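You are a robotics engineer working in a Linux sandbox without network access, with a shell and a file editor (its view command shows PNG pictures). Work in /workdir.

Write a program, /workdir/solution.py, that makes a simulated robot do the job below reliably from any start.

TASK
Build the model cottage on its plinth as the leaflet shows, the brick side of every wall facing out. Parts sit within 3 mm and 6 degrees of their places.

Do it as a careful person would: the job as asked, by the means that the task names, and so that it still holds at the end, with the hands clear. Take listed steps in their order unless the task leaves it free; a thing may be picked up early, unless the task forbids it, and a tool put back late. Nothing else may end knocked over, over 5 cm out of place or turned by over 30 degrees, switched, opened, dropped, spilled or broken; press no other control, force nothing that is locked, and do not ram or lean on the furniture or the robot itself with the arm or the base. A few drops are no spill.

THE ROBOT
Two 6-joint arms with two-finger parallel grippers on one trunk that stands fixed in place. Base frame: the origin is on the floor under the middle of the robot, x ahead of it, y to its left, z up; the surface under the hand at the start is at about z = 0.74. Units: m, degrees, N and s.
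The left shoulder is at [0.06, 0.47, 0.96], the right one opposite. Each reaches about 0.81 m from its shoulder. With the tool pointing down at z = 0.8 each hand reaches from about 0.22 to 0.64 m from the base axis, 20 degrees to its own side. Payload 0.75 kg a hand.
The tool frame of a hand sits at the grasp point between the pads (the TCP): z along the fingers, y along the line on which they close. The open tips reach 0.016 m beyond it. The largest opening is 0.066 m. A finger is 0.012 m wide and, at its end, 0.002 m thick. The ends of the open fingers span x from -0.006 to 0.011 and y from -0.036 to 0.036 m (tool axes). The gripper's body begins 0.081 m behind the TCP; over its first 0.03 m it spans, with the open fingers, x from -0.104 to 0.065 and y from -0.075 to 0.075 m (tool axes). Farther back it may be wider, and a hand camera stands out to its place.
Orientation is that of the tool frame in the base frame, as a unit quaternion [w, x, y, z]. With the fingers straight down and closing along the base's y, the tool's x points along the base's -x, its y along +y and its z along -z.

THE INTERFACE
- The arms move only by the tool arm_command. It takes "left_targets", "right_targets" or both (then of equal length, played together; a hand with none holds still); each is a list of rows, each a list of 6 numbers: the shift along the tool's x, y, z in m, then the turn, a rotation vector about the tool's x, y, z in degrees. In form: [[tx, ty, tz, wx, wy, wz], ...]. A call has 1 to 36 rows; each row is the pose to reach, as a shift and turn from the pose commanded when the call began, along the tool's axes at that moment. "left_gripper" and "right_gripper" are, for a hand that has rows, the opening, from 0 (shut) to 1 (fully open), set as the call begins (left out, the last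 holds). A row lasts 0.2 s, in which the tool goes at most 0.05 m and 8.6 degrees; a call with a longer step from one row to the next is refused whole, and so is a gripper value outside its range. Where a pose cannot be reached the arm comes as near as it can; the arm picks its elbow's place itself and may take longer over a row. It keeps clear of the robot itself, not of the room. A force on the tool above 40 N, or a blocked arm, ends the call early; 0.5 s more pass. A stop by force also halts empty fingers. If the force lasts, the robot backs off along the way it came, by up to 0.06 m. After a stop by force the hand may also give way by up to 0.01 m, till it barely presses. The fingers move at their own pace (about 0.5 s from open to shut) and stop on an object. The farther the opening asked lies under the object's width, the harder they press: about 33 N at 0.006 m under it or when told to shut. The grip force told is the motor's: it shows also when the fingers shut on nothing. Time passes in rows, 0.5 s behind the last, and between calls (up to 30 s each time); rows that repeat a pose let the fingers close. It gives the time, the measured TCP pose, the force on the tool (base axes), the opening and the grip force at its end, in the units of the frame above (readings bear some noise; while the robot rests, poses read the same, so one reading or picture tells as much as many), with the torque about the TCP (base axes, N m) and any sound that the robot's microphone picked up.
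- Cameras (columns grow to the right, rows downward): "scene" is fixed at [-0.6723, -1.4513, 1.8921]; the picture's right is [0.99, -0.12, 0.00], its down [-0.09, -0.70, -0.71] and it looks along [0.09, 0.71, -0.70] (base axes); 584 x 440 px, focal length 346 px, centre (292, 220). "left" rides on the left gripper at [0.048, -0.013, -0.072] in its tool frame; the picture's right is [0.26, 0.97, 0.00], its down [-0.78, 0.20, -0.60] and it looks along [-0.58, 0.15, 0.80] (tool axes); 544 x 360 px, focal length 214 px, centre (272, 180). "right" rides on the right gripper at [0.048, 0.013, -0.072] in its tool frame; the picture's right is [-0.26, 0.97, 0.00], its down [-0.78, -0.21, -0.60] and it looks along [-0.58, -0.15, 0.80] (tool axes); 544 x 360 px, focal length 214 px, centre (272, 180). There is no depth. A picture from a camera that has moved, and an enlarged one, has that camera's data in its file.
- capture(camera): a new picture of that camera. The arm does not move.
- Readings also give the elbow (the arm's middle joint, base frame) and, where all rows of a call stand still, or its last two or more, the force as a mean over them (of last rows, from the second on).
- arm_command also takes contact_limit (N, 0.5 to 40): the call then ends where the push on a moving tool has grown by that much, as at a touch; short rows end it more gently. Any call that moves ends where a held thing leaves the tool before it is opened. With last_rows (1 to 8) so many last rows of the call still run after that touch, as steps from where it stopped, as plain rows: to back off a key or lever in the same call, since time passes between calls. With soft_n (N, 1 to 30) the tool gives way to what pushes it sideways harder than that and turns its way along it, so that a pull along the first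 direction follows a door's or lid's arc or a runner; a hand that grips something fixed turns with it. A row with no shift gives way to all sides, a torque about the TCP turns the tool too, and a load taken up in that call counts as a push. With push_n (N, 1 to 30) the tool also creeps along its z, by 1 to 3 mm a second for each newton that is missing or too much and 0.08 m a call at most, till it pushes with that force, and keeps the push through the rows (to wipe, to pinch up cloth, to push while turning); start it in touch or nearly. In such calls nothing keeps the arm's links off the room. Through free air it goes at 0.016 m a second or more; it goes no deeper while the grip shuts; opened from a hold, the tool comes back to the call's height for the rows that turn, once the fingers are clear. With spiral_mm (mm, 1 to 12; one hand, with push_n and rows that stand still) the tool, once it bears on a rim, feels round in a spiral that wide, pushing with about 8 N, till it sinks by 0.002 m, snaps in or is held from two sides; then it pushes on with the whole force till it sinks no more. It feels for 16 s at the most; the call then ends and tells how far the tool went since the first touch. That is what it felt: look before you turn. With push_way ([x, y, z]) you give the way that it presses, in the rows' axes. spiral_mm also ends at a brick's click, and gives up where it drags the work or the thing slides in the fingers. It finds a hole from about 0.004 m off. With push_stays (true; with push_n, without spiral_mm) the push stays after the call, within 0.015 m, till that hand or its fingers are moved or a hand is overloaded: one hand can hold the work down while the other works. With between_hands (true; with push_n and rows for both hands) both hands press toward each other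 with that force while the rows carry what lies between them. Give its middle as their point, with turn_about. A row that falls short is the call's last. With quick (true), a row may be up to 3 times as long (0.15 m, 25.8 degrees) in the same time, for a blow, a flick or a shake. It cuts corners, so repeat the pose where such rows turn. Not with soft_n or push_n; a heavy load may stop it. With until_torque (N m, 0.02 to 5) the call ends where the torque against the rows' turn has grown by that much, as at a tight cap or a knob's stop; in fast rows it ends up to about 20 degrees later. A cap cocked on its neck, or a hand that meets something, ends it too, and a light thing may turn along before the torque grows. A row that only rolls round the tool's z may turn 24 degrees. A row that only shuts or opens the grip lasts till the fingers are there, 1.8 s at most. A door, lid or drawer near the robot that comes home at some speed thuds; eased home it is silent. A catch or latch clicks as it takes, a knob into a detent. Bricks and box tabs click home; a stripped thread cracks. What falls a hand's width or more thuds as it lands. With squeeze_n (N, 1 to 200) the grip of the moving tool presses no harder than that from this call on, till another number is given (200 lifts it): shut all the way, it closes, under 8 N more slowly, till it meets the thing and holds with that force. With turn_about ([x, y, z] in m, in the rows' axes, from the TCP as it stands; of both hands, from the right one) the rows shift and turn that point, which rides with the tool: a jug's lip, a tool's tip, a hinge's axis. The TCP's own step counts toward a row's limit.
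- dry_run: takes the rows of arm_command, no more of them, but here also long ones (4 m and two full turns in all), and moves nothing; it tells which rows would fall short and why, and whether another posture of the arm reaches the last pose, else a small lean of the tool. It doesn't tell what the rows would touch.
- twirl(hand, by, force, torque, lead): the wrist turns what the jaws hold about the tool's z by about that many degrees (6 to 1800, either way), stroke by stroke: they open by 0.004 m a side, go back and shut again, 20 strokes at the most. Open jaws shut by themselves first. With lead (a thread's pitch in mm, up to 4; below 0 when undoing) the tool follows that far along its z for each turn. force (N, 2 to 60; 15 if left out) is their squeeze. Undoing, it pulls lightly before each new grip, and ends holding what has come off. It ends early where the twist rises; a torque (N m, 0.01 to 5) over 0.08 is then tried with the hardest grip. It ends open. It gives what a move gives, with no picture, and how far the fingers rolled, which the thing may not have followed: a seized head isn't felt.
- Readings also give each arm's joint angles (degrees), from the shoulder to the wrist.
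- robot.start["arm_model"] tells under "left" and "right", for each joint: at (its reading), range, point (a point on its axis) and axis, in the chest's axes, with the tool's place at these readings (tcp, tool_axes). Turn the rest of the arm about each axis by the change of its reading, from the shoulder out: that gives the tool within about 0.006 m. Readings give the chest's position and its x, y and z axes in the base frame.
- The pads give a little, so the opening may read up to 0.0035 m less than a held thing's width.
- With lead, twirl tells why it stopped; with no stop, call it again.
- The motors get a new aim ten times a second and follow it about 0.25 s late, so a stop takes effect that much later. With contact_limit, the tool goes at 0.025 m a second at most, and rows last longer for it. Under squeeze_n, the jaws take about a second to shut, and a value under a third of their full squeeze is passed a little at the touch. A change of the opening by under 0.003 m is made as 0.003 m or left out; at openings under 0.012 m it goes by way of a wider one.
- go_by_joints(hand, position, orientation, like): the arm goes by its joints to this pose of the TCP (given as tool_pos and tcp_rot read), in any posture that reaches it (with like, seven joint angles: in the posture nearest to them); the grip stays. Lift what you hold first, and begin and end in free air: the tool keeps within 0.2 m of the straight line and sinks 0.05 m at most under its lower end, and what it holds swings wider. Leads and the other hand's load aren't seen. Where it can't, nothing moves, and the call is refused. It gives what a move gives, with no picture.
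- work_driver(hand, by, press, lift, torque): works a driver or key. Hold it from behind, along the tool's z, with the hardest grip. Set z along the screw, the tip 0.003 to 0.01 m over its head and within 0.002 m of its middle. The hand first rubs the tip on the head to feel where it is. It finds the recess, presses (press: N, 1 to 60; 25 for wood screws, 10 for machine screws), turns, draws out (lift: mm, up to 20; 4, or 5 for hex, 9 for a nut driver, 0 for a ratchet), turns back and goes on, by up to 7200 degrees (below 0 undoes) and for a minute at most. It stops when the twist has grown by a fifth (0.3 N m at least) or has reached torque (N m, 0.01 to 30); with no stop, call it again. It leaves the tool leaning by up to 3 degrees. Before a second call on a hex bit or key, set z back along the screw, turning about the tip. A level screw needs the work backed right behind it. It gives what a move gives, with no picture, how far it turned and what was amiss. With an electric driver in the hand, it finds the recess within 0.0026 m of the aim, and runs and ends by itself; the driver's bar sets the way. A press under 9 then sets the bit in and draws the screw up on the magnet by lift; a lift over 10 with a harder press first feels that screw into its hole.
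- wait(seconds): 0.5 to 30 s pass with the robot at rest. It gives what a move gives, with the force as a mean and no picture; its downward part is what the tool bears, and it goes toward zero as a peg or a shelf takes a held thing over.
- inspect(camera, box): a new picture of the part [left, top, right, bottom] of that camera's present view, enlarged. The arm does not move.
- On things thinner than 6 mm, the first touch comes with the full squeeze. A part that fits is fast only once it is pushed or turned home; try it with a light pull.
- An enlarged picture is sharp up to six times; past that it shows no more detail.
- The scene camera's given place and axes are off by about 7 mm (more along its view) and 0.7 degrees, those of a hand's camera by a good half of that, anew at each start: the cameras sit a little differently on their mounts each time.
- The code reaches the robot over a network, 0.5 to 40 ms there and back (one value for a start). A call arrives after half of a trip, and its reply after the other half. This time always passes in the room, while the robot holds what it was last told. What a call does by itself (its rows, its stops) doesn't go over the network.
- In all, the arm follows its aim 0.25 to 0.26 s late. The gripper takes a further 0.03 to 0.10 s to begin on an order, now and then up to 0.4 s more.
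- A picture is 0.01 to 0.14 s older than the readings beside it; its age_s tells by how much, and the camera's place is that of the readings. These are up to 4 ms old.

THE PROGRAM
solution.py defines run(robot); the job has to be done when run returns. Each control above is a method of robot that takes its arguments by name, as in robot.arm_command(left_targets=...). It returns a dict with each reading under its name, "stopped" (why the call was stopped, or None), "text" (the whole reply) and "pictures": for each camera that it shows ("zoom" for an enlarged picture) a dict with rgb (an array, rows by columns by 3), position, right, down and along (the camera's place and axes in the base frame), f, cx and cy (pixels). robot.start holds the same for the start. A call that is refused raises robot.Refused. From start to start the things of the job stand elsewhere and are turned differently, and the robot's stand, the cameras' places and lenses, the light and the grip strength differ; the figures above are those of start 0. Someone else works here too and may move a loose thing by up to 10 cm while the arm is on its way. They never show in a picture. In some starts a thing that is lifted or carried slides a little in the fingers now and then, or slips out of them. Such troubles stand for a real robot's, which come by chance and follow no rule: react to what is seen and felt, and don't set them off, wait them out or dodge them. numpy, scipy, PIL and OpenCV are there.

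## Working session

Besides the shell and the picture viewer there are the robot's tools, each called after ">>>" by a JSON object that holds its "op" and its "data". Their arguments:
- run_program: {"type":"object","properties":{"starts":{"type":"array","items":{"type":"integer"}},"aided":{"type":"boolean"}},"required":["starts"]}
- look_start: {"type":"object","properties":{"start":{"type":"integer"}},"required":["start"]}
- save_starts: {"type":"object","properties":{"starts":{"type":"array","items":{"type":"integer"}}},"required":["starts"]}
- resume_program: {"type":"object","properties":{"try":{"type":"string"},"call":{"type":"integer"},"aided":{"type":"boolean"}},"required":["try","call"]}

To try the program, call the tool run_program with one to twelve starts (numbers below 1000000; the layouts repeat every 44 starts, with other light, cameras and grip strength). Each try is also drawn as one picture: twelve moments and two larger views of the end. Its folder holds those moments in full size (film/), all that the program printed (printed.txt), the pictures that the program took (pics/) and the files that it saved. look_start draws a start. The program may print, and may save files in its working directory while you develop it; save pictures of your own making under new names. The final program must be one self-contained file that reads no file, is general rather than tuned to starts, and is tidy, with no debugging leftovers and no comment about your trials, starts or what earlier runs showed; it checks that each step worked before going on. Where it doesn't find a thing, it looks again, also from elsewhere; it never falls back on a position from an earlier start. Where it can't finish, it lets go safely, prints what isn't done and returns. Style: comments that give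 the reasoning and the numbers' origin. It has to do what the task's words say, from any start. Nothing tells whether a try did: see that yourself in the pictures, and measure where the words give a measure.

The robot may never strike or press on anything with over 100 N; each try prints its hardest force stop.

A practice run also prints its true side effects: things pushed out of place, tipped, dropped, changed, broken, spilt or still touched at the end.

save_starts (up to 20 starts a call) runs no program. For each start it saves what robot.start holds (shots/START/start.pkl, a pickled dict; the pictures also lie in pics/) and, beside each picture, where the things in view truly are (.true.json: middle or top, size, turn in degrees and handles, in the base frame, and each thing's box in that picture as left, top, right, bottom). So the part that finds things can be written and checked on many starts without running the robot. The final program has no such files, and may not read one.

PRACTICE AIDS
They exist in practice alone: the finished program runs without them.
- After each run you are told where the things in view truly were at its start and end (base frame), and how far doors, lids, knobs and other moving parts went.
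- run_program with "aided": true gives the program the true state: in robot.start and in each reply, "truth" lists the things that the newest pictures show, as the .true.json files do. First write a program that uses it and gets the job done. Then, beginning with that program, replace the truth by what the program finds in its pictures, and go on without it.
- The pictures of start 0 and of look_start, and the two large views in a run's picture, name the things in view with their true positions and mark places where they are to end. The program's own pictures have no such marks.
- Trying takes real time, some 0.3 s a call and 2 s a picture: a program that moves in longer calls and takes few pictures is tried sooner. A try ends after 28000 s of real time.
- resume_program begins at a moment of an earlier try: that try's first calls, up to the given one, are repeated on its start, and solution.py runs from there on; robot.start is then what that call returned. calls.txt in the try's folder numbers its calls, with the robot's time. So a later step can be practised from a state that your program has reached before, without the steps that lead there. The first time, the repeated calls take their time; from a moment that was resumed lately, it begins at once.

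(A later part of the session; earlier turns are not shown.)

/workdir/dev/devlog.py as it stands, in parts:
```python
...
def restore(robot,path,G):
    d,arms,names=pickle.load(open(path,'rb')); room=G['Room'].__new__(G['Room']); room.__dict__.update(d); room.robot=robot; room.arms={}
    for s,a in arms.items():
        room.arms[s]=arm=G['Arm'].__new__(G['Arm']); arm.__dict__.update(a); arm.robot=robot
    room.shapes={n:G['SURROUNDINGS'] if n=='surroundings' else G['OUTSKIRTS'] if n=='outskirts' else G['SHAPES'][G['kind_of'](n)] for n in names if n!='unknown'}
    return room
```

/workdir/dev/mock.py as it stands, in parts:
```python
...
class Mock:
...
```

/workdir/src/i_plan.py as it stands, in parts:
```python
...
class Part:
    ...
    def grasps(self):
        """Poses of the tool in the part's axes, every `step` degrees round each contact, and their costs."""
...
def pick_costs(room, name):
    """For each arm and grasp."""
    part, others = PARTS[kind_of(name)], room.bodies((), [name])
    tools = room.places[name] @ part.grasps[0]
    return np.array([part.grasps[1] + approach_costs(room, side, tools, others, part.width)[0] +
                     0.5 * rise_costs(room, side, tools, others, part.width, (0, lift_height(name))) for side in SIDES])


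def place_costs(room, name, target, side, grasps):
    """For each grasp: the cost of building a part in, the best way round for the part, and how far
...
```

```bash
cd /workdir; cat src/i_plan.py src/j_look.py
```

```text
from h_room import *  # DEV

# ----------------------------------------------------------------------------
# Choosing grasps. An arm reaches the far parts only with its hand tilted, and some not
# in any grasp that it could also build them in with; these change hands in the air.
# ----------------------------------------------------------------------------
PAD = np.array([2, 0, 10]) * MM     # where the pads hold a thing: 6 mm short of the tips (tool axes)
BACK = pose((0, 0, -0.05))          # from a grasp to where the fingers are clear of the thing
ROOMY, TIGHT = 18 * MM, 9 * MM      # how much wider than a thing the fingers open
HOVER = 18 * MM                     # a part waits so high over its hole, and is lifted so far out of one


class Part:
    """A kind of part. width: between the pads; entry: how far it slides into its place; turns: how
    many ways round it fits; contacts: where the pads may hold it, with the cost of each place."""

    def __init__(self, kind, width, entry, turns, closings, contacts, step=15):
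        self.shape, self.width, self.entry = SHAPES[kind], width * MM, entry * MM
        self.turns = pose(R=about(2, np.arange(turns) * 2 * np.pi / turns))
        self.closings, self.contacts, self.step = closings, contacts, step

    def grasps(self):
        """Poses of the tool in the part's axes, every `step` degrees round each contact, and their costs."""
        rows = np.array(list(itertools.product(range(len(self.contacts)), self.closings, np.arange(0, 360, self.step))))
        contact = np.array(self.contacts, float)[rows[:, 0].astype(int)]
        R = about(2, rows[:, 1] * DEG) @ about(1, rows[:, 2] * DEG)
        G = pose(contact[:, :3] * MM - R @ PAD, R)
        body = solids_of([(None, self.shape, np.eye(4))])

        def gaps(opening, tools):
            return clearance(solids_of([(None, hand_shape(side, opening_of(opening)), tools) for side in SIDES]), body, 0.01)

        fits = (gaps(self.width + 4 * MM, G) > 0) & (gaps(self.width + ROOMY, G) > 4 * MM) & (gaps(0, G @ BACK) > 8 * MM)
        return G[fits], contact[fits, 3]


SQUARE, FLAT, ROUND = (0, 90, 180, 270), (0, 180), range(0, 360, 30)
WALL_CONTACTS = [(x, 0, 63, abs(x) / 100) for x in range(-48, 49, 6)] + [(x, 0, 14, 0.5) for x in (-46, 22, 46)]
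PARTS = {
    "pier": Part("pier", 23.3, 15, 1, SQUARE, [(0, 0, z, cost) for z, cost in ((61, 0), (48, 0.1), (30, 0.3), (10, 0.5))], 9),
    "doorway wall": Part("doorway wall", 6.5, 72, 1, FLAT, WALL_CONTACTS, 7.5),
    "weathered wall": Part("weathered wall", 6.5, 72, 1, FLAT, WALL_CONTACTS, 7.5),
    "gable": Part("gable", 6.5, 72, 1, FLAT, [(0, 0, 104, 0), (-18, 0, 90, 0.1), (18, 0, 90, 0.1), (-34, 0, 78, 0.3),
                                              (34, 0, 78, 0.3), (-24, 0, 14, 0.5), (24, 0, 14, 0.5)]),
    "door": Part("door", 5.3, 10, 1, FLAT, [(0, 0, 47, 0), (0, 0, 2, 1)], 7.5),
    "stack": Part("stack", 21.5, 16, 4, SQUARE, [(0, 0, z, cost) for z, cost in ((141, 0), (115, 0), (80, 0.2), (30, 0.5))]),
    "lamp post": Part("lamp post", 14.5, 15, 12, ROUND, [(0, 0, 66, 0), (0, 0, 6, 1)]),
    "pot": Part("pot", 17.5, 8, 12, ROUND, [(0, 0, 13, 0)]),
    "roof": Part("roof", 10, 43, 1, FLAT, [(x, 0, 67.5, abs(x) / 40) for x in (-8, -25, -45, -70, 70)])}


def kind_of(name):
    return next(kind for kind in SHAPES if kind in name)


def posture_costs(room, side, tools, others, width, load=None):
    """The cost of taking an arm through each row of tool poses; infinite where it cannot."""
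    Q = inverse(side, tools)
    able = allowed(Q).all(1)
    Q, costs = Q[able], np.full(len(tools), np.inf)
    if len(Q):
        gaps = room.gaps(side, Q.reshape(-1, 6), others, width, load, cap=0.012).reshape(len(Q), -1).min(1)
        costs[able] = np.where(gaps > 1.5 * MM, 2 * strain(Q).max(1) + 3 * (1 - gaps / 0.012) ** 3, np.inf)
    return costs


def approach_costs(room, side, tools, others, width):
    """The costs of bringing the open fingers to tool poses, or away from them, and the openings."""
    way = tools[:, None] @ pose(BACK[:3, 3] * np.array([0, 0.3, 0.65, 1])[:, None])
    costs = np.array([posture_costs(room, side, way, others, width + extra) + penalty
                      for extra, penalty in ((ROOMY, 0), (TIGHT, 0.6))])
    return costs.min(0), width + np.where(costs.argmin(0), TIGHT, ROOMY)


def rise_costs(room, side, tools, others, width, heights):
    """The costs of taking the closed hand straight up or down between two heights over tool poses."""
    way = np.stack([shifted(tools, EZ * z) for z in np.linspace(*heights, 4)], 1)
    return posture_costs(room, side, way, others, width)


def lift_height(name):
    """Enough to draw a part out of its rack, or a fallen one from behind a rail."""
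    return min(PARTS[kind_of(name)].entry, 22 * MM) + HOVER


def pick_costs(room, name):
    """For each arm and grasp."""
    part, others = PARTS[kind_of(name)], room.bodies((), [name])
    tools = room.places[name] @ part.grasps[0]
    return np.array([part.grasps[1] + approach_costs(room, side, tools, others, part.width)[0] +
                     0.5 * rise_costs(room, side, tools, others, part.width, (0, lift_height(name))) for side in SIDES])


def place_costs(room, name, target, side, grasps):
    """For each grasp: the cost of building a part in, the best way round for the part, and how far
    short of its seat it is let go. Between the gables a tilted hand may have no room to see a
    wall all the way down; well into its grooves, that slides home by itself."""
    part, others = PARTS[kind_of(name)], room.bodies((), [name])
    tools = ((target @ part.turns)[:, None] @ grasps).reshape(-1, 4, 4)
    shorts = np.array([0, 8, 16, 24, 32, 40, 48] if part.entry > 0.05 else [0]) * MM
    costs = []
    for short in shorts:
        # Pushing along the fingers keeps a part from turning in them.
        cost = 1.5 * (1 + tools[:, 2, 2]) + (short > 0) + short / 0.015
        cost += 0.5 * rise_costs(room, side, tools, others, part.width, (short, part.entry + HOVER))
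        able = np.isfinite(cost)
        cost[able] += approach_costs(room, side, shifted(tools[able], EZ * short), others, part.width)[0]
        costs.append(cost)
        if cost.min() < 1.5 and len(grasps) > 1:
            break
    costs = np.reshape(costs, (-1, len(grasps)))
    short, turn = np.divmod(costs.argmin(0), len(part.turns))
    return costs.min(0), part.turns[turn], shorts[short]


@functools.lru_cache(maxsize=None)
def meeting_postures(side):
    """Easy postures that put a hand between the shoulders, well over the kit."""
    n = 30000
    Q = inverse(side, pose(RANDOM.uniform((0.28, -0.08, 1.0), (0.44, 0.08, 1.16), (n, 3)),
                           Rotation.from_quat(RANDOM.normal(size=(n, 4))).as_matrix()))
    Q = Q[allowed(Q)]
    return Q[np.argsort(strain(Q))[:3000]]


def meeting(room, name, giver, grasp, take):
    """The giver's posture for handing a thing over, or None."""
    part, taker, others = PARTS[kind_of(name)], OTHER[giver], room.bodies((), [name])
    Q = meeting_postures(giver)
    tools = {giver: forward(giver, Q)}
    tools[taker] = tools[giver] @ inv(grasp) @ take
    costs = np.zeros(len(Q))
    for side in SIDES:
        for T in (tools[side], tools[side] @ BACK):
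            P = inverse(side, T)
            costs += np.where(allowed(P), strain(P) + 0.1 * (P[:, 3] ** 2), np.inf)
    for i in np.argsort(costs)[:min(8, np.isfinite(costs).sum())]:
        postures = {side: inverse(side, np.array([tools[side][i], tools[side][i] @ BACK])) for side in SIDES}
        forearm = {side: room.links(side, postures[side][0], part.width)[1:] for side in SIDES}
        if all(room.gaps(side, postures[side], others + forearm[OTHER[side]], part.width + ROOMY,
                         (part.shape, inv(grasp)) if side == giver else None, cap=0.03).min() >= 0.03 for side in SIDES):
            return Q[i]
    return None


HANDOVER_COST = 5


def handover_costs(giver, grasps, takes, width):
    """For each grasp of the giver and each of the taker; infinite where the open hands come within 7 mm."""
    mine, theirs = (hand_shape(side, opening_of(width + TIGHT + 3 * MM)) for side in (giver, OTHER[giver]))
    between = inv(grasps)[:, None] @ takes
    gaps, facing = np.zeros(between.shape[:2]), between[..., 2, 2]
    likely = np.argwhere((facing < 0.55) & (np.linalg.norm(between[..., :3, :3] @ PAD + between[..., :3, 3] - PAD, axis=2) > 0.02))
    for first in range(0, len(likely), 1500):
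        pairs = tuple(likely[first:first + 1500].T)
        gaps[pairs] = clearance(solids_of([(None, theirs, between[pairs])]), solids_of([(None, mine, np.eye(4))]), 0.02)
    return np.where(gaps > 7 * MM, HANDOVER_COST + 0.5 * (facing + 0.4) ** 2 + 4 * (1 - gaps / 0.02) ** 2, np.inf)


def cheapest(costs, count):
    """The indices of the least of some costs, without the infinite ones."""
    order = np.argsort(costs, axis=None)[:min(count, np.isfinite(costs).sum())]
    return order if costs.ndim == 1 else np.transpose(np.unravel_index(order, costs.shape))


def handover_series(room, name, starts, ends, limit):
    """The cheapest series [(side, grasp)] with one or two changes of hands that costs less than
    `limit`, or None. starts: side -> (grasps, costs); ends: side -> costs of the part's grasps."""
    part, found = PARTS[kind_of(name)], None
    grasps = part.grasps[0]
    for changes, (giver, (firsts, first_costs)) in itertools.product((1, 2), starts.items()):
        taker = OTHER[giver]
        last = taker if changes == 1 else giver
        a, c = cheapest(first_costs, 80), cheapest(ends[last], 80)
        if not len(a) or not len(c) or first_costs[a[0]] + changes * HANDOVER_COST + ends[last][c[0]] >= limit:
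            continue
        b = c if changes == 1 else np.flatnonzero(np.isclose(np.sin(4 * np.arccos(np.clip(grasps[:, 2, 2], -1, 1))), 0))
        given = first_costs[a, None] + handover_costs(giver, firsts[a], grasps[b], part.width)
        if changes == 1:
            total = given + ends[taker][c]
            choices = [(total[i, k], [(giver, firsts[a[i]]), (taker, grasps[c[k]])]) for i, k in cheapest(total, 10)]
        else:
            total = given.min(0)[:, None] + handover_costs(taker, grasps[b], grasps[c], part.width) + ends[giver][c]
            choices = [(total[j, k], [(giver, firsts[a[given[:, j].argmin()]]), (taker, grasps[b[j]]), (giver, grasps[c[k]])])
                       for j, k in cheapest(total, 10)]
        for cost, series in choices:
            if cost < limit and all(meeting(room, name, side, grasp, take) is not None
                                    for (side, grasp), (_, take) in zip(series, series[1:])):
                limit, found = cost, series
    return found


def plan(room, names, sites):
    """Which of some like parts goes to the first of their sites, and by what series of grasps."""
    grasps = PARTS[kind_of(names[0])].grasps[0]
    picks = [pick_costs(room, name) for name in names]
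    ends = [np.array([place_costs(room, names[0], room.places["plinth"] @ site, side, grasps)[0] for side in SIDES])
            for site in sites]
    # Each site should get a part that needs no change of hands, and the first one a part that can be had now.
    guess = np.array([[min((pick + end).min(), pick.min() + end.min() + HANDOVER_COST + 2, 100 if k == 0 else 30)
                       for k, end in enumerate(ends)] for pick in picks])
    orders = sorted(itertools.permutations(range(len(names))), key=lambda order: guess[order, range(len(order))].sum())
    for i in dict.fromkeys(order[0] for order in orders):
        direct = picks[i] + ends[0]
        series = handover_series(room, names[i], {side: (grasps, costs) for side, costs in zip(SIDES, picks[i])},
                                 dict(zip(SIDES, ends[0])), direct.min())
        series = series or [(SIDES[arm], grasps[k]) for arm, k in cheapest(direct, 1)]
        if series:
            return names[i], series
    raise Trouble("no arm can both take it and build it in")
from i_plan import *  # DEV
from g_plinth import *  # DEV
from devlog import *  # DEV

# ----------------------------------------------------------------------------
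# Measuring known things with the hands' cameras
# ----------------------------------------------------------------------------
BASES = ("plinth", "wall board", "roof board")
HAND_SLACK = spread(0.4, 2)                         # what calibration leaves of a hand's error
BASE_SLACK = spread((0.05, 0.05, 0.4), (1.5, 1.5, 0.2))
REST_SLACK = spread(1, 0.7)                         # of a thing that has been measured and left alone
GRIP_SLACK = spread((1.2, 4, 1.2), (2.5, 0.6, 2.5))     # tool axes: the pads fix only what they close on
SEEN = 0.45     # a fit that is right has a support of 0.6 and more, a wrong one mostly under 0.4


def real(bodies):
    """Without the margins that are only kept clear of."""
    return [body for body in bodies if body[0] not in ("surroundings", "outskirts", "unknown")]


def middle_of(room, name):
    return apply(room.pose_of(name), room.shapes[name].middle)


def measure(room, views, name, slack, landmarks=(), guess=None):
    """Fits a thing, the hands and some landmarks round it to pictures taken just now."""
    bodies = real(room.bodies())
    poses, priors = {n: T for n, _, T in bodies}, {}
    for side in {view.frame for view in views} | {s for s in room.held if room.held[s][0] == name}:
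        priors[side] = None, forward(side, room.arms[side].q), HAND_SLACK
    for other in landmarks:
        base = room.bases.get(other)
        priors[other] = ((base, inv(poses[base]) @ poses[other], REST_SLACK) if base else
                         (None, poses[other], BASE_SLACK if other in BASES else REST_SLACK))
    poses[name] = poses[name] if guess is None else guess
    parent = room.holder(name) or room.bases.get(name)
    if parent in SIDES:     # the slack is given in the tool's axes
        turn = np.kron(np.eye(2), (inv(poses[name]) @ poses[parent])[:3, :3])
        slack = np.sqrt(turn ** 2 @ slack ** 2)
    priors[name] = parent, inv(poses[parent]) @ poses[name] if parent else poses[name], slack
    return Fit(views, poses, priors, {n: shape for n, shape, _ in bodies}, [name, *landmarks], 250).hunt()


def adopt(room, fit):
    """Takes over what a fit found; what rests on a board or the plinth goes with it."""
    for name, base in room.bases.items():
        if base in fit.priors and name not in fit.priors and name in room.places:
            room.places[name] = fit.poses[base] @ inv(room.places[base]) @ room.places[name]
    for name in fit.priors:
        T, side = fit.poses[name], room.holder(name)
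        if name in SIDES:
            room.arms[name].bias = T @ inv(forward(name, room.arms[name].q))
        elif side:
            room.held[side] = name, inv(fit.poses[side]) @ T
        else:
            room.places[name] = upright(T[0, 3], T[1, 3], room.places[name][2, 3], yaw_of(T)) if name in BASES else T


def look(room, sides, name, slack, landmarks=(), also=np.zeros((0, 3))):
    """Measures a thing with the cameras as they stand; tells whether it was where it is expected."""
    T, shape = room.pose_of(name), room.shapes[name]
    around = apply(T, shape.middle + (shape.bounds.corners - shape.middle) * (1 + 0.015 / np.ptp(shape.corners, axis=0) * 2))
    views = [room.arms[side].picture(np.r_[around, also]) for side in sides]
    for factor in (1, 3):
        fit = measure(room, views, name, slack * factor, landmarks)
        support, count = fit.support(name)
        note_fit(room, fit, name)  # DEV
        if support > SEEN and count >= 12:
            adopt(room, fit)
            return True
    return False


def watch(room, side, shape, T, ground, others):
    """Brings a camera to where it sees the most of a thing at T and of some points round it."""
    patches = shape.patches[RANDOM.permutation(len(shape.patches))[:50]]
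    points, normals = apply(T, patches[:, :3]), patches[:, 3:6] @ T[:3, :3].T
    Q, cameras, _ = room.viewpoints(side, np.r_[points, ground], (0.19, 0.33), others, (12, 55), margin=0.025)
    if not len(Q):
        raise Trouble("no place for the other hand to watch from")
    free = room.visible(side, Q, np.r_[points + 0.002 * normals, ground], real(others))
    sight = cameras[:, None, :3, 3] - points
    shown = (free[:, :len(points)] * np.sqrt(np.maximum((unit(sight) * normals).sum(2), 0)) / np.linalg.norm(sight, axis=2)).mean(1)
    score = (np.log(shown + 1e-3) + 0.5 * np.log(free[:, len(points):].mean(1) + 0.05) - 0.3 * strain(Q)
             - 0.05 * np.linalg.norm((Q - room.arms[side].q) * EFFORT, axis=1))
    for q in Q[np.argsort(-score)[:5]]:
        way = room.route(side, q)
        if way is not None:
            room.arms[side].bias = np.eye(4)
            return room.follow(side, way)
    raise Trouble("no way for the other hand to a place to watch from")
```

```bash
cd /workdir; cat src/l_build.py dev/sol_build_dev.py dev/devlog.py dev/world.py dev/mock.py dev/truth.py dev/util.py dev/mont.py
```

```text
from j_look import *  # DEV

# ----------------------------------------------------------------------------
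# Taking, handing over and building in
# ----------------------------------------------------------------------------


def neighbours(room, name, within=0.1, count=3):
    """The nearest things at rest and the board under them, as landmarks."""
    away = {other: np.linalg.norm(middle_of(room, other) - middle_of(room, name))
            for other, _, _ in real(room.bodies((), [name, *BASES]))}
    near = [other for other in sorted(away, key=away.get)[:count] if away[other] < within]
    return near + list({room.bases[n] for n in near + [name] if n in room.bases})


def close_on(room, side, name, grasp, sides, slack, landmarks=()):
    """From before a thing: measures it, goes to it and shuts the fingers."""
    arm = room.arms[side]
    for _ in range(3):
        if not look(room, sides, name, slack, landmarks):
            raise Trouble(f"the {name} is not where it was")
        tool = room.pose_of(name) @ grasp
        distance, angle = apart(arm.tool, tool @ BACK)
        if distance < 9 * MM and angle < 5 * DEG:
            break
        room.slide(side, tool @ BACK)
    for _ in range(2):      # a short correction scatters more than a new approach does
        room.slide(side, tool @ pose(0.55 * BACK[:3, 3]))
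        room.feel(side, tool, stride=0.008)
        note("close", name, change_to(tool, arm.tool) / spread(1, 1), arm.force)  # DEV
        if apart(arm.tool, tool)[0] < 3 * MM:
            break
    else:
        raise Trouble(f"the {side} hand met something on its way to the {name}")
    arm.grip(0)
    room.held[side], room.widths[side] = (name, inv(grasp)), PARTS[kind_of(name)].width
    room.check_load(side)


def pick(room, name, side, grasp):
    arm, part = room.arms[side], PARTS[kind_of(name)]
    tool = room.places[name] @ grasp
    arm.grip(approach_costs(room, side, tool[None], room.bodies((), [name]), part.width)[1][0])
    room.go(side, inverse(side, tool @ BACK))
    close_on(room, side, name, grasp, [side], spread(2, 2), neighbours(room, name))
    room.places.pop(name)
    room.bases.pop(name, None)
    if room.feel(side, shifted(arm.tool, EZ * lift_height(name))):
        raise Trouble(f"the {name} is caught")
    note("lifted", name, arm.width, arm.force)  # DEV


def hand_over(room, name, giver, take):
    taker, part = OTHER[giver], PARTS[kind_of(name)]
    grasp = inv(room.held[giver][1])
    posture = meeting(room, name, giver, grasp, take)
    if posture is None:
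        raise Trouble(f"the hands cannot meet with the {name}")
    room.go(giver, posture)
    room.arms[taker].grip(part.width + TIGHT + 3 * MM)
    room.go(taker, inverse(taker, room.pose_of(name) @ take @ BACK))
    close_on(room, taker, name, take, SIDES, GRIP_SLACK)
    note("both hold", room.arms[giver].force, room.arms[taker].force)  # DEV
    room.arms[giver].grip(part.width + TIGHT + 3 * MM)
    del room.held[giver]
    room.slide(giver, room.arms[giver].tool @ BACK)
    room.check_load(taker)


def miss(part, T, target):
    """How far the lower end of a part at T lies beside the way into its place, and its angle to it."""
    low = part.shape.bounds.corners[part.shape.bounds.corners[:, 2] < part.shape.middle[2]]
    return np.linalg.norm((apply(T, low) - apply(target, low))[:, :2], axis=1).max(), apart(T, target)[1]


def insert(room, name, side, site):
    """Builds in the part that a hand holds, while the other hand's camera watches."""
    arm, part, watcher = room.arms[side], PARTS[kind_of(name)], OTHER[side]

    def placing():
        grasp = inv(room.held[side][1])
        cost, turn, short = (x[0] for x in place_costs(room, name, room.places["plinth"] @ site, side, grasp[None]))
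        return grasp, cost, turn, short

    grasp, _, turn, short = placing()
    site = site @ turn

    def target(height=0.0):
        return shifted(room.places["plinth"] @ site, EZ * height)

    def tool(height):
        return target(height) @ inv(room.held[side][1])

    room.go(side, inverse(side, tool(part.entry + HOVER)))
    way = np.array([tool(part.entry + HOVER), tool(part.entry), tool(short), tool(short) @ BACK])
    others = room.bodies(()) + [body for q in inverse(side, way) for body in room.links(side, q, part.width + ROOMY)]
    ground = apply(room.places["plinth"], np.clip(site[:3, 3] + RANDOM.normal(size=(30, 3)) * 0.04,
                                                  (-0.1, -0.08, 0.002), (0.1, 0.08, 0.002)))
    watch(room, watcher, part.shape, target(part.entry), ground, others)
    near = [n for n, base in room.bases.items() if base == "plinth"]
    landmarks = ["plinth"] + sorted(near, key=lambda n: np.linalg.norm(room.places[n][:3, 3] - target()[:3, 3]))[:3]
    around = apply(target(), box_corners((-0.035, 0.035), (-0.035, 0.035), (-site[2, 3] * (site[2, 3] < 0.1),)))

    def press(height):
        """Whether the part goes down to so high over its seat. The arm is soft: a millimetre
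        that it falls short presses with one or two newtons."""
        room.feel(side, tool(height))
        for size in (1, 2, None):
            note("  press", size, round(height / MM), change_to(tool(height), arm.tool) / spread(1, 1), arm.force)  # DEV
            if arm.tool[2, 3] - tool(height)[2, 3] < 2.5 * MM:
                return True
            if size:
                arm.jiggle(room.line(side, [tool(height)])[-1], size)
                room.check_load(side)
        return False

    for attempt in range(8):
        if not look(room, SIDES, name, GRIP_SLACK, landmarks, around):
            raise Trouble(f"the {name} is not seen in the hand")
        beside, angle = miss(part, room.pose_of(name), target())
        note("hover", name, round(beside / MM, 2), round(angle / DEG, 2), change_to(target(part.entry), room.pose_of(name)) / spread(1, 1))  # DEV
        if room.pose_of(name)[2, 3] < target(part.entry + 8 * MM)[2, 3]:
            room.slide(side, shifted(arm.tool, EZ * 14 * MM), touching=True)
        elif beside > 6 * MM or angle > 3 * DEG:
            room.slide(side, tool(part.entry + 12 * MM))
            continue
        room.slide(side, tool(part.entry + 4 * MM))
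        if press(part.entry - 8 * MM):
            break
    else:
        raise Trouble(f"the {name} does not go into its place")
    grasp, cost, _, short = placing()
    for height in np.arange(short - 0.5 * MM, part.entry - 9 * MM, 0.022)[::-1]:
        if not press(height):
            break
    note("seat", cost, short, change_to(tool(short), arm.tool) / spread(1, 1), arm.force)  # DEV
    arm.grip(approach_costs(room, side, arm.tool[None], room.bodies((), [name]), part.width)[1][0])
    del room.held[side]
    room.places[name], room.bases[name] = target(), "plinth"
    room.slide(side, arm.tool @ BACK)
    seen = look(room, SIDES, name, spread(2, 1.5), landmarks, around)
    note("built", name, seen, change_to(target(), room.places[name]) / spread(1, 1))  # DEV


def build(room, names, sites):
    name, series = plan(room, names, sites)
    note("plan", name, [(s, (apply(g, PAD) / MM).round(), g[:3, 2]) for s, g in series])  # DEV
    pick(room, name, *series[0])
    for (giver, _), (_, take) in zip(series, series[1:]):
        hand_over(room, name, giver, take)
    checkpoint(room, name)  # DEV
    insert(room, name, series[-1][0], sites[0])
    return name
import os; os.environ['OMP_NUM_THREADS']='1'
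import sys; sys.path.insert(0,'/workdir/dev')
from world import *
from l_build import *
def calib(room,plinth):
    arms=room.arms; corners=np.array(level((-.11,.11),(-.09,.09),0)); SS=[]
    room.places['unknown']=np.eye(4); room.shapes['unknown']=block_shape(box_corners((200,900),(-700,700),(700,915)))
    for side in SIDES: room.go(side,HOME[side])
    for side in SIDES:
        arm=arms[side]; pts=apply(plinth,np.r_[corners*.8,[[0,0,0]]])
        Q,cams,vis=room.viewpoints(side,pts,(.25,.42),room.bodies([OTHER[side]]),(30,90),400,0.03)
        Q=Q[room.visible(side,Q,pts,[]).sum(1)>=4]
        ch=[np.argmin(abs(Q-arm.q).max(1))]
        while len(ch)<8: ch.append(np.argmax(np.min([np.linalg.norm((Q-Q[c])*[2,2,2,1,1.5,.6],axis=1) for c in ch],0)))
        n=0
        while ch:
            c=min(ch,key=lambda c:abs(Q[c]-arm.q).max()); ch.remove(c); room.go(side,Q[c])
            v=arm.picture(apply(plinth,corners*(1.4 if n<2 else 1))); f=sight_plinth(v,arm.tool,plinth,spread(3,15))
            if f.support('plinth')[0]<0.6:
                f=max((sight_plinth(v,arm.tool,g,spread(5,25)) for g in plinth_guesses(v,arm.tool@arm.mount)),key=lambda f:f.support('plinth')[0])
            if f.support('plinth')[0]>0.58:
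                n+=1; SS.append((side,arm.reading,inv(arm.tool@arm.mount)@f.poses['plinth'],f.cov)); plinth,mis=calibrate(arms,SS,plinth)
        room.go(side,HOME[side])
    note('calib',mis.round(1)); del room.places['unknown']
    return plinth
def run(robot):
    start=int(os.getcwd().split('start')[-1]); P,S=true_places(start)
    if not robot.start.get('t'):
        room=Room(Counted(robot)); room.places.update(P); room.shapes.update(S)
        plinth=calib(room,P['plinth']); D=plinth@inv(P['plinth']); note('plinth off',change_to(P['plinth'],plinth)/spread(1,1))
        for n in P: room.places[n]=D@P[n]
        for n in P:
            if n not in BASES and n!='outskirts': room.bases[n]='wall board' if kind_of(n) in('pier','gable','doorway wall','weathered wall') else 'roof board'
    else:
        path=open('/workdir/dev/resume.txt').read().strip(); room=restore(Counted(robot,int(path.split('/')[-1][:-4])),path,globals())
    for names,sites in STEPS:
        names=[n for n in names if room.bases.get(n)!='plinth']; sites=list(sites[len(sites)-len(names):])
        while names:
            held=[n for n in names if room.holder(n)]
            if held: insert(room,held[0],room.holder(held[0]),sites[0]); names.remove(held[0])
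            else: checkpoint(room,'before '+names[0]); names.remove(build(room,names,sites))
            sites.pop(0)
    for side in SIDES: room.go(side,HOME[side])
"""development logging"""
import os, time, pickle, numpy as np, cv2
np.set_printoptions(precision=2,suppress=True,linewidth=200,legacy='1.25')
COUNT=[0]; T0=time.time()
def note(*a):
    with open('log.txt','a') as f: print(f'[{time.time()-T0:4.0f} {time.process_time():4.0f}]',*a,file=f)
def note_fit(room,fit,name):
    from util import draw, change_to, spread
    COUNT[0]+=1; k=COUNT[0]
    note(f'  fit{k}',name,[(v.frame[0],round(fit.support(name,v.frame)[0],2),fit.support(name,v.frame)[1]) for v in fit.views],
         {n[:7]:round(fit.support(n)[0],2) for n in fit.traced if n!=name},'moved',change_to(room.pose_of(name),fit.poses[name])/spread(1,1))
    os.makedirs('fits',exist_ok=True)
    cv2.imwrite(f'fits/{k:03d}.jpg',np.hstack([draw(fit,v,gain=1.3) if v.rgb.shape[:2]==(360,544) else cv2.resize(draw(fit,v,gain=1.3),(544,360)) for v in fit.views]))
def note_move(arm,path,touching,stopped):
    from util import change_to, spread
    from e_kinematics import forward
    with open('moves.txt','a') as f:
        print(f'[{time.time()-T0:4.0f}]',arm.side[0],len(path),'T' if touching else '-',change_to(forward(arm.side,path[-1]),forward(arm.side,arm.q))/spread(1,1),arm.force,round(arm.width*1000,1),stopped or '',file=f)
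class Counted:
    """counts the calls, for checkpoints"""
    def __init__(s,robot,n=0): s.__dict__.update(robot=robot,n=n)
    def __getattr__(s,k):
        v=getattr(s.robot,k)
        if k in('start','Refused'): return v
        def call(**kw):
            s.n+=1; r=v(**kw)
            if r.get('stopped') or 'heard' in r['text'] or 'ound' in r['text']: note('REPLY',s.n,[l for l in r['text'].split('\n') if not l.startswith(('left','right','chest','t:'))])
            return r
        return call
def checkpoint(room,label):
    if not isinstance(room.robot,Counted): return
    os.makedirs('cp',exist_ok=True); note('checkpoint',room.robot.n,label)
    d={k:v for k,v in room.__dict__.items() if k not in('robot','arms','shapes')}
    pickle.dump((d,{s:{k:v for k,v in a.__dict__.items() if k!='robot'} for s,a in room.arms.items()},list(room.shapes)),open(f'cp/{room.robot.n}.pkl','wb'))
def restore(robot,path,G):
    d,arms,names=pickle.load(open(path,'rb')); room=G['Room'].__new__(G['Room']); room.__dict__.update(d); room.robot=robot; room.arms={}
    for s,a in arms.items():
        room.arms[s]=arm=G['Arm'].__new__(G['Arm']); arm.__dict__.update(a); arm.robot=robot
    room.shapes={n:G['SURROUNDINGS'] if n=='surroundings' else G['OUTSKIRTS'] if n=='outskirts' else G['SHAPES'][G['kind_of'](n)] for n in names if n!='unknown'}
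    return room
"""true poses of the things from the saved starts (development only)"""
from util import *
from h_room import *
import truth
NAMES={'cottage plinth':'plinth','doorway wall':'doorway wall','weathered wall':'weathered wall','model door':'door','chimney stack':'stack','model lamp post':'lamp post','slate roof':'roof','chimney pot':'pot','wall parts board':'wall board','roof parts board':'roof board','corner pier':'pier','gable wall':'gable'}
def true_pose(kind,t):
    R=rot(EZ*t['yaw']*DEG); sh=SHAPES[kind]
    if t['tilt']>3: R=R@rot(EY*t['tilt']*DEG)
    return pose(np.array(t['centre'])-R@sh.middle,R)
def true_places(i):
    P={};S={}
    for n,ts in truth.things(i%44).items():
        if n not in NAMES: continue
        k=NAMES[n]
        for j,t in enumerate(sorted(ts,key=lambda t:t['centre'][0])):
            name=k if k not in('pier','gable') else f'pier {j+1}' if k=='pier' else ('first gable','second gable')[j]
            P[name]=true_pose(k,t); S[name]=SHAPES[k]
    for n,xy,z in (('pot',(.099,-.013),.008),('lamp post',(-.021,-.085),.026)):
        if n not in P: P[n]=P['roof board']@pose([*xy,z]); S[n]=SHAPES[n]
    m=(P['wall board'][:3,3]+P['roof board'][:3,3])/2
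    P['outskirts']=pose(m); S['outskirts']=OUTSKIRTS
    return P,S
def wire(o,bodies,gain=.7,col=(0,255,0)):
    V=View(o,'c',np.eye(4)); im=(255*(o['rgb'][:,:,::-1]/255.)**gain).astype(np.uint8).copy()
    for n,sh,T in bodies:
        for s in sh.solids:
            on=np.abs(s.corners@s.planes[:,:3].T+s.planes[:,3])<1e-6; px,d=V.project(o['cam'],apply(T,s.corners))
            for a,b in zip(*np.nonzero(np.triu(on@on.T.astype(int)>=2,1))):
                if min(d[a],d[b])>.02: cv2.line(im,tuple((px[a]*16).astype(int)),tuple((px[b]*16).astype(int)),col,1,cv2.LINE_AA,4)
    return cv2.rotate(im,cv2.ROTATE_180)
"""a robot without physics or pictures, for trying the planning offline"""
from world import *
class Refused(Exception): pass
class Mock:
    Refused=Refused
    def __init__(s,i):
        s.start=pickle.load(open(f'/workdir/shots/{i}/start.pkl','rb')); s.calls=0; s.rows=0
def mock_room(i):
    room=Room(Mock(i)); P,S=true_places(i); room.places.update(P); room.shapes.update(S)
    for side,arm in room.arms.items():
        def follow(path,stride=.03,touching=False,arm=arm,**kw):
            arm.robot.rows+=len(arm.aims(path,stride)); arm.robot.calls+=1; arm.reading=np.array(path[-1]); arm.guess_aim()
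        arm.follow=follow
    return room
import json,glob,numpy as np
def things(i):
    out={}
    for f in sorted(glob.glob(f'/workdir/shots/{i}/pics/*.true.json')):
        for t in json.load(open(f))['things']: out[(t['name'],tuple(t['centre']))]=t
    d={}
    for t in out.values(): d.setdefault(t['name'],[]).append(t)
    return d
if __name__=='__main__':
    np.set_printoptions(precision=3,suppress=True,linewidth=170)
    A={}
    for i in range(44):
        d=things(i); w=d.get('wall parts board')
        if not w: print(i,'no wall board'); continue
        for n,ts in d.items():
            for t in ts: A.setdefault(n,[]).append(np.r_[np.array(t['centre'])-[*w[0]['centre'][:2],0],t['size'],t['yaw'],t['tilt']])
    for n,a in A.items(): a=np.array(a); print(n,len(a),'\n   ',a.min(0),'\n   ',a.max(0))
    print([ (i,len(things(i).get('corner pier',[]))) for i in range(44) if len(things(i).get('corner pier',[]))<4])
    print(np.array([things(i)['wall parts board'][0]['centre'][:2] for i in range(44) if 'wall parts board' in things(i)]).T)
import sys, pickle, time, glob, json, os
sys.path.insert(0,'/workdir/src'); sys.path.insert(0,'/workdir/dev')
from d_fit import *
from mont import mont
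np.set_printoptions(precision=2,suppress=True,linewidth=170)
def campose(p):
    U,_,V=np.linalg.svd(np.stack([p['right'],p['down'],p['along']],1)); return pose(p['position'],U@V)
def readpose(r,side):
    q=r[side+'_tcp_rot']; return pose(r[side+'_tool_pos'],Rotation.from_quat([q[1],q[2],q[3],q[0]]).as_matrix())
def draw(fit,view,k=1,gain=1.0):
    im=cv2.convertScaleAbs(view.rgb[:,:,::-1].copy(),alpha=gain)
    if k!=1: im=cv2.resize(im,None,fx=k,fy=k,interpolation=cv2.INTER_CUBIC)
    for t in fit.traces:
        if t.view is view:
            px,n=t.lay(fit.poses)
            w=t.pull(fit.poses,1.8)[3] if hasattr(t,'offsets') else np.ones(len(px))
            for p,nn,ww in zip((px+.5)*k-.5,n,w):
                d=np.array([nn[1],-nn[0]])*1.5*k
                cv2.line(im,tuple(np.round((p-d)*16).astype(int)),tuple(np.round((p+d)*16).astype(int)),(0,255,0) if ww>0.4 else (255,0,255),1,cv2.LINE_AA,4)
    return cv2.rotate(im,cv2.ROTATE_180)
import sys, glob, cv2, numpy as np
def mont(files, cols, out, rot=False, scale=1.0, label=True):
    ims=[]
    for f in files:
        im=cv2.imread(f) if isinstance(f,str) else f
        if rot: im=cv2.rotate(im,cv2.ROTATE_180)
        if scale!=1: im=cv2.resize(im,None,fx=scale,fy=scale,interpolation=cv2.INTER_AREA if scale<1 else cv2.INTER_CUBIC)
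        im=im.copy()
        if label and isinstance(f,str): cv2.putText(im,f.split('/')[-1][:-4],(3,14),0,0.45,(0,255,255),1)
        ims.append(im)
    h=max(i.shape[0] for i in ims); w=max(i.shape[1] for i in ims)
    rows=(len(ims)+cols-1)//cols
    M=np.zeros((rows*h,cols*w,3),np.uint8)
    for k,im in enumerate(ims): M[k//cols*h:k//cols*h+im.shape[0],k%cols*w:k%cols*w+im.shape[1]]=im
    cv2.imwrite(out,M)
if __name__=='__main__':
    a=sys.argv[1:]
    rot='-r' in a; a=[x for x in a if x!='-r']
    sc=1.0
    if '-s' in a: i=a.index('-s'); sc=float(a[i+1]); del a[i:i+2]
    mont(a[2:],int(a[0]),a[1],rot,sc)
```

```bash
cd /workdir; tail -40 runs/024_start23/log.txt | cut -c1-220; echo; tail -20 runs/024_start0/log.txt | cut -c1-220; ls runs/024_start0/cp runs/024_start23/cp runs/024_start30/cp
```

```text
[ 503   35]   fit20 pier 3 [('l', 0.54, 147), ('r', 0.63, 242)] {'plinth': 0.75, 'door': 0.8, 'pier 2': 0.67, 'stack': 0.0} moved [-1.05 -0.69  0.5   1.89 -0.54  1.71]
[ 503   35] hover pier 3 1.12 0.8 [-0.66 -0.35  0.29 -1.13 -0.05 16.42]
[ 509   35]   press 1 7 [-0.31 -0.28  0.05  1.16 -0.55  5.19] [ 2.7 -1.   8. ]
[ 515   35]   press 2 7 [ 0.19  0.14 -0.16  0.6   0.23 -0.89] [ 3.1 -1.5  1.8]
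[ 517   35]   press 1 0 [ 0.09  0.02 -0.05  0.22  0.56  0.62] [ 2.  -0.3  4.8]
[ 517   35] seat 0.016193185766335716 0.0 [ 0.09  0.02 -0.05  0.22  0.56  0.12] [ 2.  -0.3  4.8]
[ 521   36]   fit21 pier 3 [('l', 0.57, 173), ('r', 0.6, 248)] {'plinth': 0.72, 'door': 0.8, 'pier 2': 0.67, 'stack': 0.0} moved [-0.52 -0.08 -0.38 -0.31 -0.33  0.97]
[ 521   36] built pier 3 True [-0.52 -0.08 -0.42 -0.7  -0.13  0.97]
[ 521   36] checkpoint 185 before first gable
[ 521   36] plan first gable [('left', array([  0.,   0., 104.]), array([-0.5 ,  0.  , -0.87]))]
[ 530   37]   fit22 first gable [('l', 0.71, 87)] {'second ': 0.58, 'weather': 0.74, 'wall bo': 0.52} moved [-0.47  0.25 -0.1  -0.57 -1.48  0.55]
[ 534   37] close first gable [ 0.13 -0.08 -0.29  0.67 -0.79  2.98] [ 3.2 -2.6  0.6]
[ 538   37] close first gable [-0.11  0.26 -0.35  0.44 -0.89  0.03] [ 0.3 -1.5  1.1]
[ 545   37] lifted first gable 0.0048 [-0.7  0.4 -4.2]
[ 545   37] checkpoint 194 first gable
[ 562   39]   fit23 first gable [('l', 0.8, 46), ('r', 0.8, 95)] {'plinth': 0.71, 'pier 3': 0.53, 'pier 2': 0.7, 'door': 0.0} moved [ 0.33 -0.64  0.31  2.5  -0.33  2.  ]
[ 562   39] hover first gable 4.75 0.72 [ 0.18 -0.66  0.22  4.39 -1.53 19.18]
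[ 566   39]   press 1 64 [-0.06  0.04 -0.   -0.33 -0.49 -0.29] [  8.  -10.5   0.8]
[ 571   39]   press 1 43 [-0.01  0.02 -0.29 -0.58 -0.65 -0.32] [ 1.4 -0.8  1.9]
[ 575   39]   press 1 21 [-0.04  0.12 -0.34 -0.21 -0.32 -0.19] [ 1.8 -1.5  1.9]
[ 579   39]   press 1 0 [-0.15 -0.   -0.23 -0.18 -0.39  1.1 ] [ 1.5 -1.9  5.5]
[ 579   39] seat 0.22823741707744163 0.0 [-0.15 -0.   -0.23 -0.18 -0.39  0.6 ] [ 1.5 -1.9  5.5]
[ 587   40]   fit24 first gable [('l', 0.63, 60), ('r', 0.7, 67)] {'plinth': 0.71, 'pier 3': 0.7, 'pier 2': 0.66, 'door': 0.67} moved [-0.18 -0.22 -0.07  0.71 -1.65  0.39]
[ 587   40] built first gable True [-0.18 -0.22  0.13  0.8  -1.29  0.39]
[ 587   40] checkpoint 207 before second gable
[ 587   40] plan second gable [('left', array([18.,  0., 90.]), array([ 0.,  0., -1.])), ('right', array([-18.,   0.,  90.]), array([ 0.87,  0.  , -0.5 ]))]
[ 592   40]   fit25 second gable [('l', 0.73, 61)] {'wall bo': 0.58} moved [-0.62 -0.95  0.1   0.24 -0.12  0.85]
[ 596   40] close second gable [-0.18 -0.01  0.07  0.52  0.96 -1.32] [ 2.5 -1.   2.4]
[ 600   40] lifted second gable 0.0048 [-1.4 -0.3 -3.2]
[ 616   41]   fit26 second gable [('l', 0.6, 44), ('r', 0.64, 64)] {} moved [ 0.47 -0.11 -0.   -2.23 -1.61  2.15]
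[ 620   41] close second gable [ 0.44 -0.08 -0.12  0.1   0.4   2.59] [-1.2 -2.  -1. ]
[ 621   41] both hold [ 3.3 -6.   1.8] [-1.6 -4.  -0.3]
[ 627   41] checkpoint 224 second gable
[ 648   42]   fit27 second gable [('l', 0.43, 129), ('r', 0.65, 48)] {'plinth': 0.65, 'stack': 0.64, 'pier 4': 0.45, 'pier 1': 0.76} moved [ 0.53  0.34 -0.48  3.62 -0.35  1.46]
[ 648   43] hover second gable 1.73 0.96 [ 0.26  0.82 -0.42 -1.07 -0.95 14.47]
[ 652   43]   press 1 64 [ 0.08 -0.72  0.3   1.62  0.6   9.62] [-0.7 -0.3  9.8]
[ 658   43]   press 2 64 [ 0.53 -1.08 -0.3   3.66  0.2   8.92] [1.2 1.4 7.3]
[ 665   43]   press None 64 [ 0.63 -0.83 -0.5   3.75 -0.46  8.69] [ 1.5 -0.7  8.9]
[ 667   43]   fit28 second gable [('l', 0.29, 126), ('r', 0.65, 46)] {'plinth': 0.66, 'stack': 0.63, 'pier 4': 0.47, 'pier 1': 0.71} moved [-0.19 -0.15  0.39 -3.26 -0.08 -1.98]
[ 668   44]   fit29 second gable [('l', 0.34, 127), ('r', 0.56, 48)] {'plinth': 0.66, 'stack': 0.61, 'pier 4': 0.47, 'pier 1': 0.72} moved [ 0.19  5.12  0.07 -2.85  0.5   1.7 ]

[ 269   17]   press 1 0 [ 0.31 -0.18  0.05 -0.14  1.82  1.74] [-6.2 -0.3  2.7]
[ 269   17] seat 2.061978233174037 0.0 [ 0.31 -0.18  0.05 -0.14  1.82  1.24] [-6.2 -0.3  2.7]
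[ 273   18]   fit11 pier 1 [('l', 0.64, 163), ('r', 0.73, 195)] {'plinth': 0.68, 'stack': 0.66, 'door': 0.78} moved [ 0.27  0.14 -0.85 -0.48  0.25  0.37]
[ 273   18] built pier 1 True [ 0.27  0.14 -0.98 -0.62  0.43  0.37]
[ 273   18] checkpoint 109 before pier 2
[ 274   19] plan pier 2 [('left', array([ 0.,  0., 61.]), array([ 0.  ,  0.31, -0.95]))]
[ 287   19]   fit12 pier 2 [('l', 0.72, 113)] {'wall bo': 0.66} moved [-0.17  0.36 -0.59  0.19 -0.29 -1.35]
[ 291   19] close pier 2 [-0.22 -0.14 -0.17  0.92 -1.59  1.31] [-3.7  3.   0.6]
[ 298   19] lifted pier 2 0.0232 [-0.3 -0.3 -4.4]
[ 298   19] checkpoint 117 pier 2
[ 335   21]   fit13 pier 2 [('l', 0.78, 122), ('r', 0.69, 240)] {'plinth': 0.77, 'door': 0.89, 'stack': 0.8, 'pier 1': 0.43} moved [ 0.26 -1.3   0.28  1.3   2.7  -2.57]
[ 335   21] hover pier 2 4.48 1.82 [-0.26 -1.78  0.26  3.88 -0.68 17.38]
[ 340   21]   press 1 7 [-0.36 -0.13  0.02  1.53  0.04  4.79] [ 1.  -0.3  7.6]
[ 346   21]   press 2 7 [ 0.13  0.06 -0.22  0.75 -0.2  -3.01] [-2.4  3.8 -0.1]
[ 349   21]   press 1 0 [ 0.09  0.05 -0.04  1.   -0.01  3.7 ] [ 4.3 -3.6 -1.6]
[ 357   21]   press 2 0 [-0.06 -0.25 -0.46  0.54 -0.73  0.12] [ 1.2 -1.   5.6]
[ 357   21] seat 0.07596749905637802 0.0 [-0.06 -0.25 -0.46  0.54 -0.73 -0.38] [ 1.2 -1.   5.6]
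[ 364   22]   fit14 pier 2 [('l', 0.69, 104), ('r', 0.67, 247)] {'plinth': 0.76, 'door': 0.78, 'stack': 0.0, 'pier 1': 0.66} moved [-0.17  0.06  0.2  -0.45 -0.1   0.03]
[ 365   22] built pier 2 True [-0.17  0.06  0.2  -0.31  0.15  0.03]
[ 365   22] checkpoint 132 before pier 3
runs/024_start0/cp:
109.pkl
117.pkl
132.pkl
36.pkl
43.pkl
61.pkl
68.pkl
80.pkl
98.pkl

runs/024_start23/cp:
103.pkl
115.pkl
122.pkl
135.pkl
152.pkl
165.pkl
172.pkl
185.pkl
194.pkl
207.pkl
224.pkl
38.pkl
45.pkl
56.pkl
63.pkl
74.pkl

runs/024_start30/cp:
102.pkl
115.pkl
122.pkl
133.pkl
140.pkl
153.pkl
160.pkl
171.pkl
178.pkl
191.pkl
198.pkl
213.pkl
220.pkl
233.pkl
240.pkl
254.pkl
261.pkl
277.pkl
284.pkl
296.pkl
303.pkl
37.pkl
46.pkl
57.pkl
64.pkl
75.pkl
```

View /workdir/start0/pics/000_scene.png

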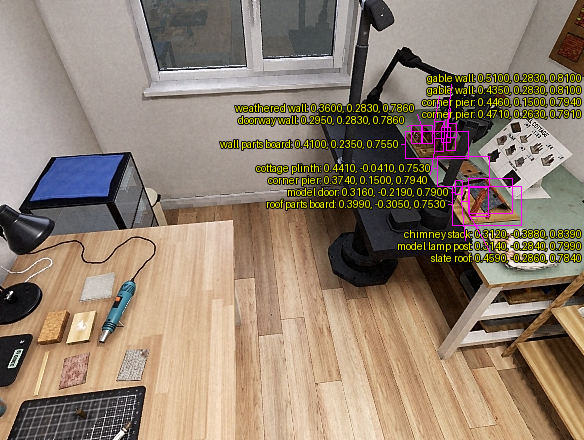

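```bash
cd /workdir; python dev/mont.py 1 /tmp/m.png runs/024_start23/fits/027.jpg runs/024_start23/fits/028.jpg runs/024_start23/fits/029.jpg
cat > dev/t32.py <<'E'
from mock import *
from l_build import *
room=restore(Mock(0),'/workdir/runs/024_start0/cp/132.pkl',globals())
for n in ('pier 3','pier 4'):
    c=pick_costs(room,n); print(n,room.places[n][:3,3],c.min(1),np.isfinite(c).sum(1))
for site in STEPS[2][1][2:]:
    print([place_costs(room,'pier 3',room.places['plinth']@site,s,PARTS['pier'].grasps[0])[0].min() for s in SIDES])
print({n:T[:3,3].round(3) for n,T in room.places.items()})
E
cd dev; OMP_NUM_THREADS=1 python t32.py
```

```text
pier 3 [0.47 0.26 0.76] [0.3 inf] [5 0]
pier 4 [0.57 0.2  0.75] [ 0. inf] [53  0]
[inf, 0.018467489107293344]
[0.01846748910729351, 0.02642437028892766]
{'surroundings': array([0., 0., 0.]), 'plinth': array([ 0.44, -0.04,  0.77]), 'pier 3': array([0.47, 0.26, 0.76]), 'pier 4': array([0.57, 0.2 , 0.76]), 'doorway wall': array([0.29, 0.28, 0.75]), 'weathered wall': array([0.36, 0.28, 0.75]), 'first gable': array([0.43, 0.28, 0.75]), 'second gable': array([0.51, 0.28, 0.75]), 'lamp post': array([ 0.31, -0.29,  0.77]), 'roof': array([ 0.46, -0.29,  0.75]), 'pot': array([ 0.38, -0.41,  0.75]), 'wall board': array([0.41, 0.23, 0.74]), 'roof board': array([ 0.4 , -0.31,  0.74]), 'outskirts': array([ 0.4 , -0.04,  0.74]), 'door': array([ 0.42, -0.03,  0.77]), 'stack': array([ 0.46, -0.07,  0.77]), 'pier 1': array([ 0.51, -0.1 ,  0.77]), 'pier 2': array([0.49, 0.03, 0.77])}
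```

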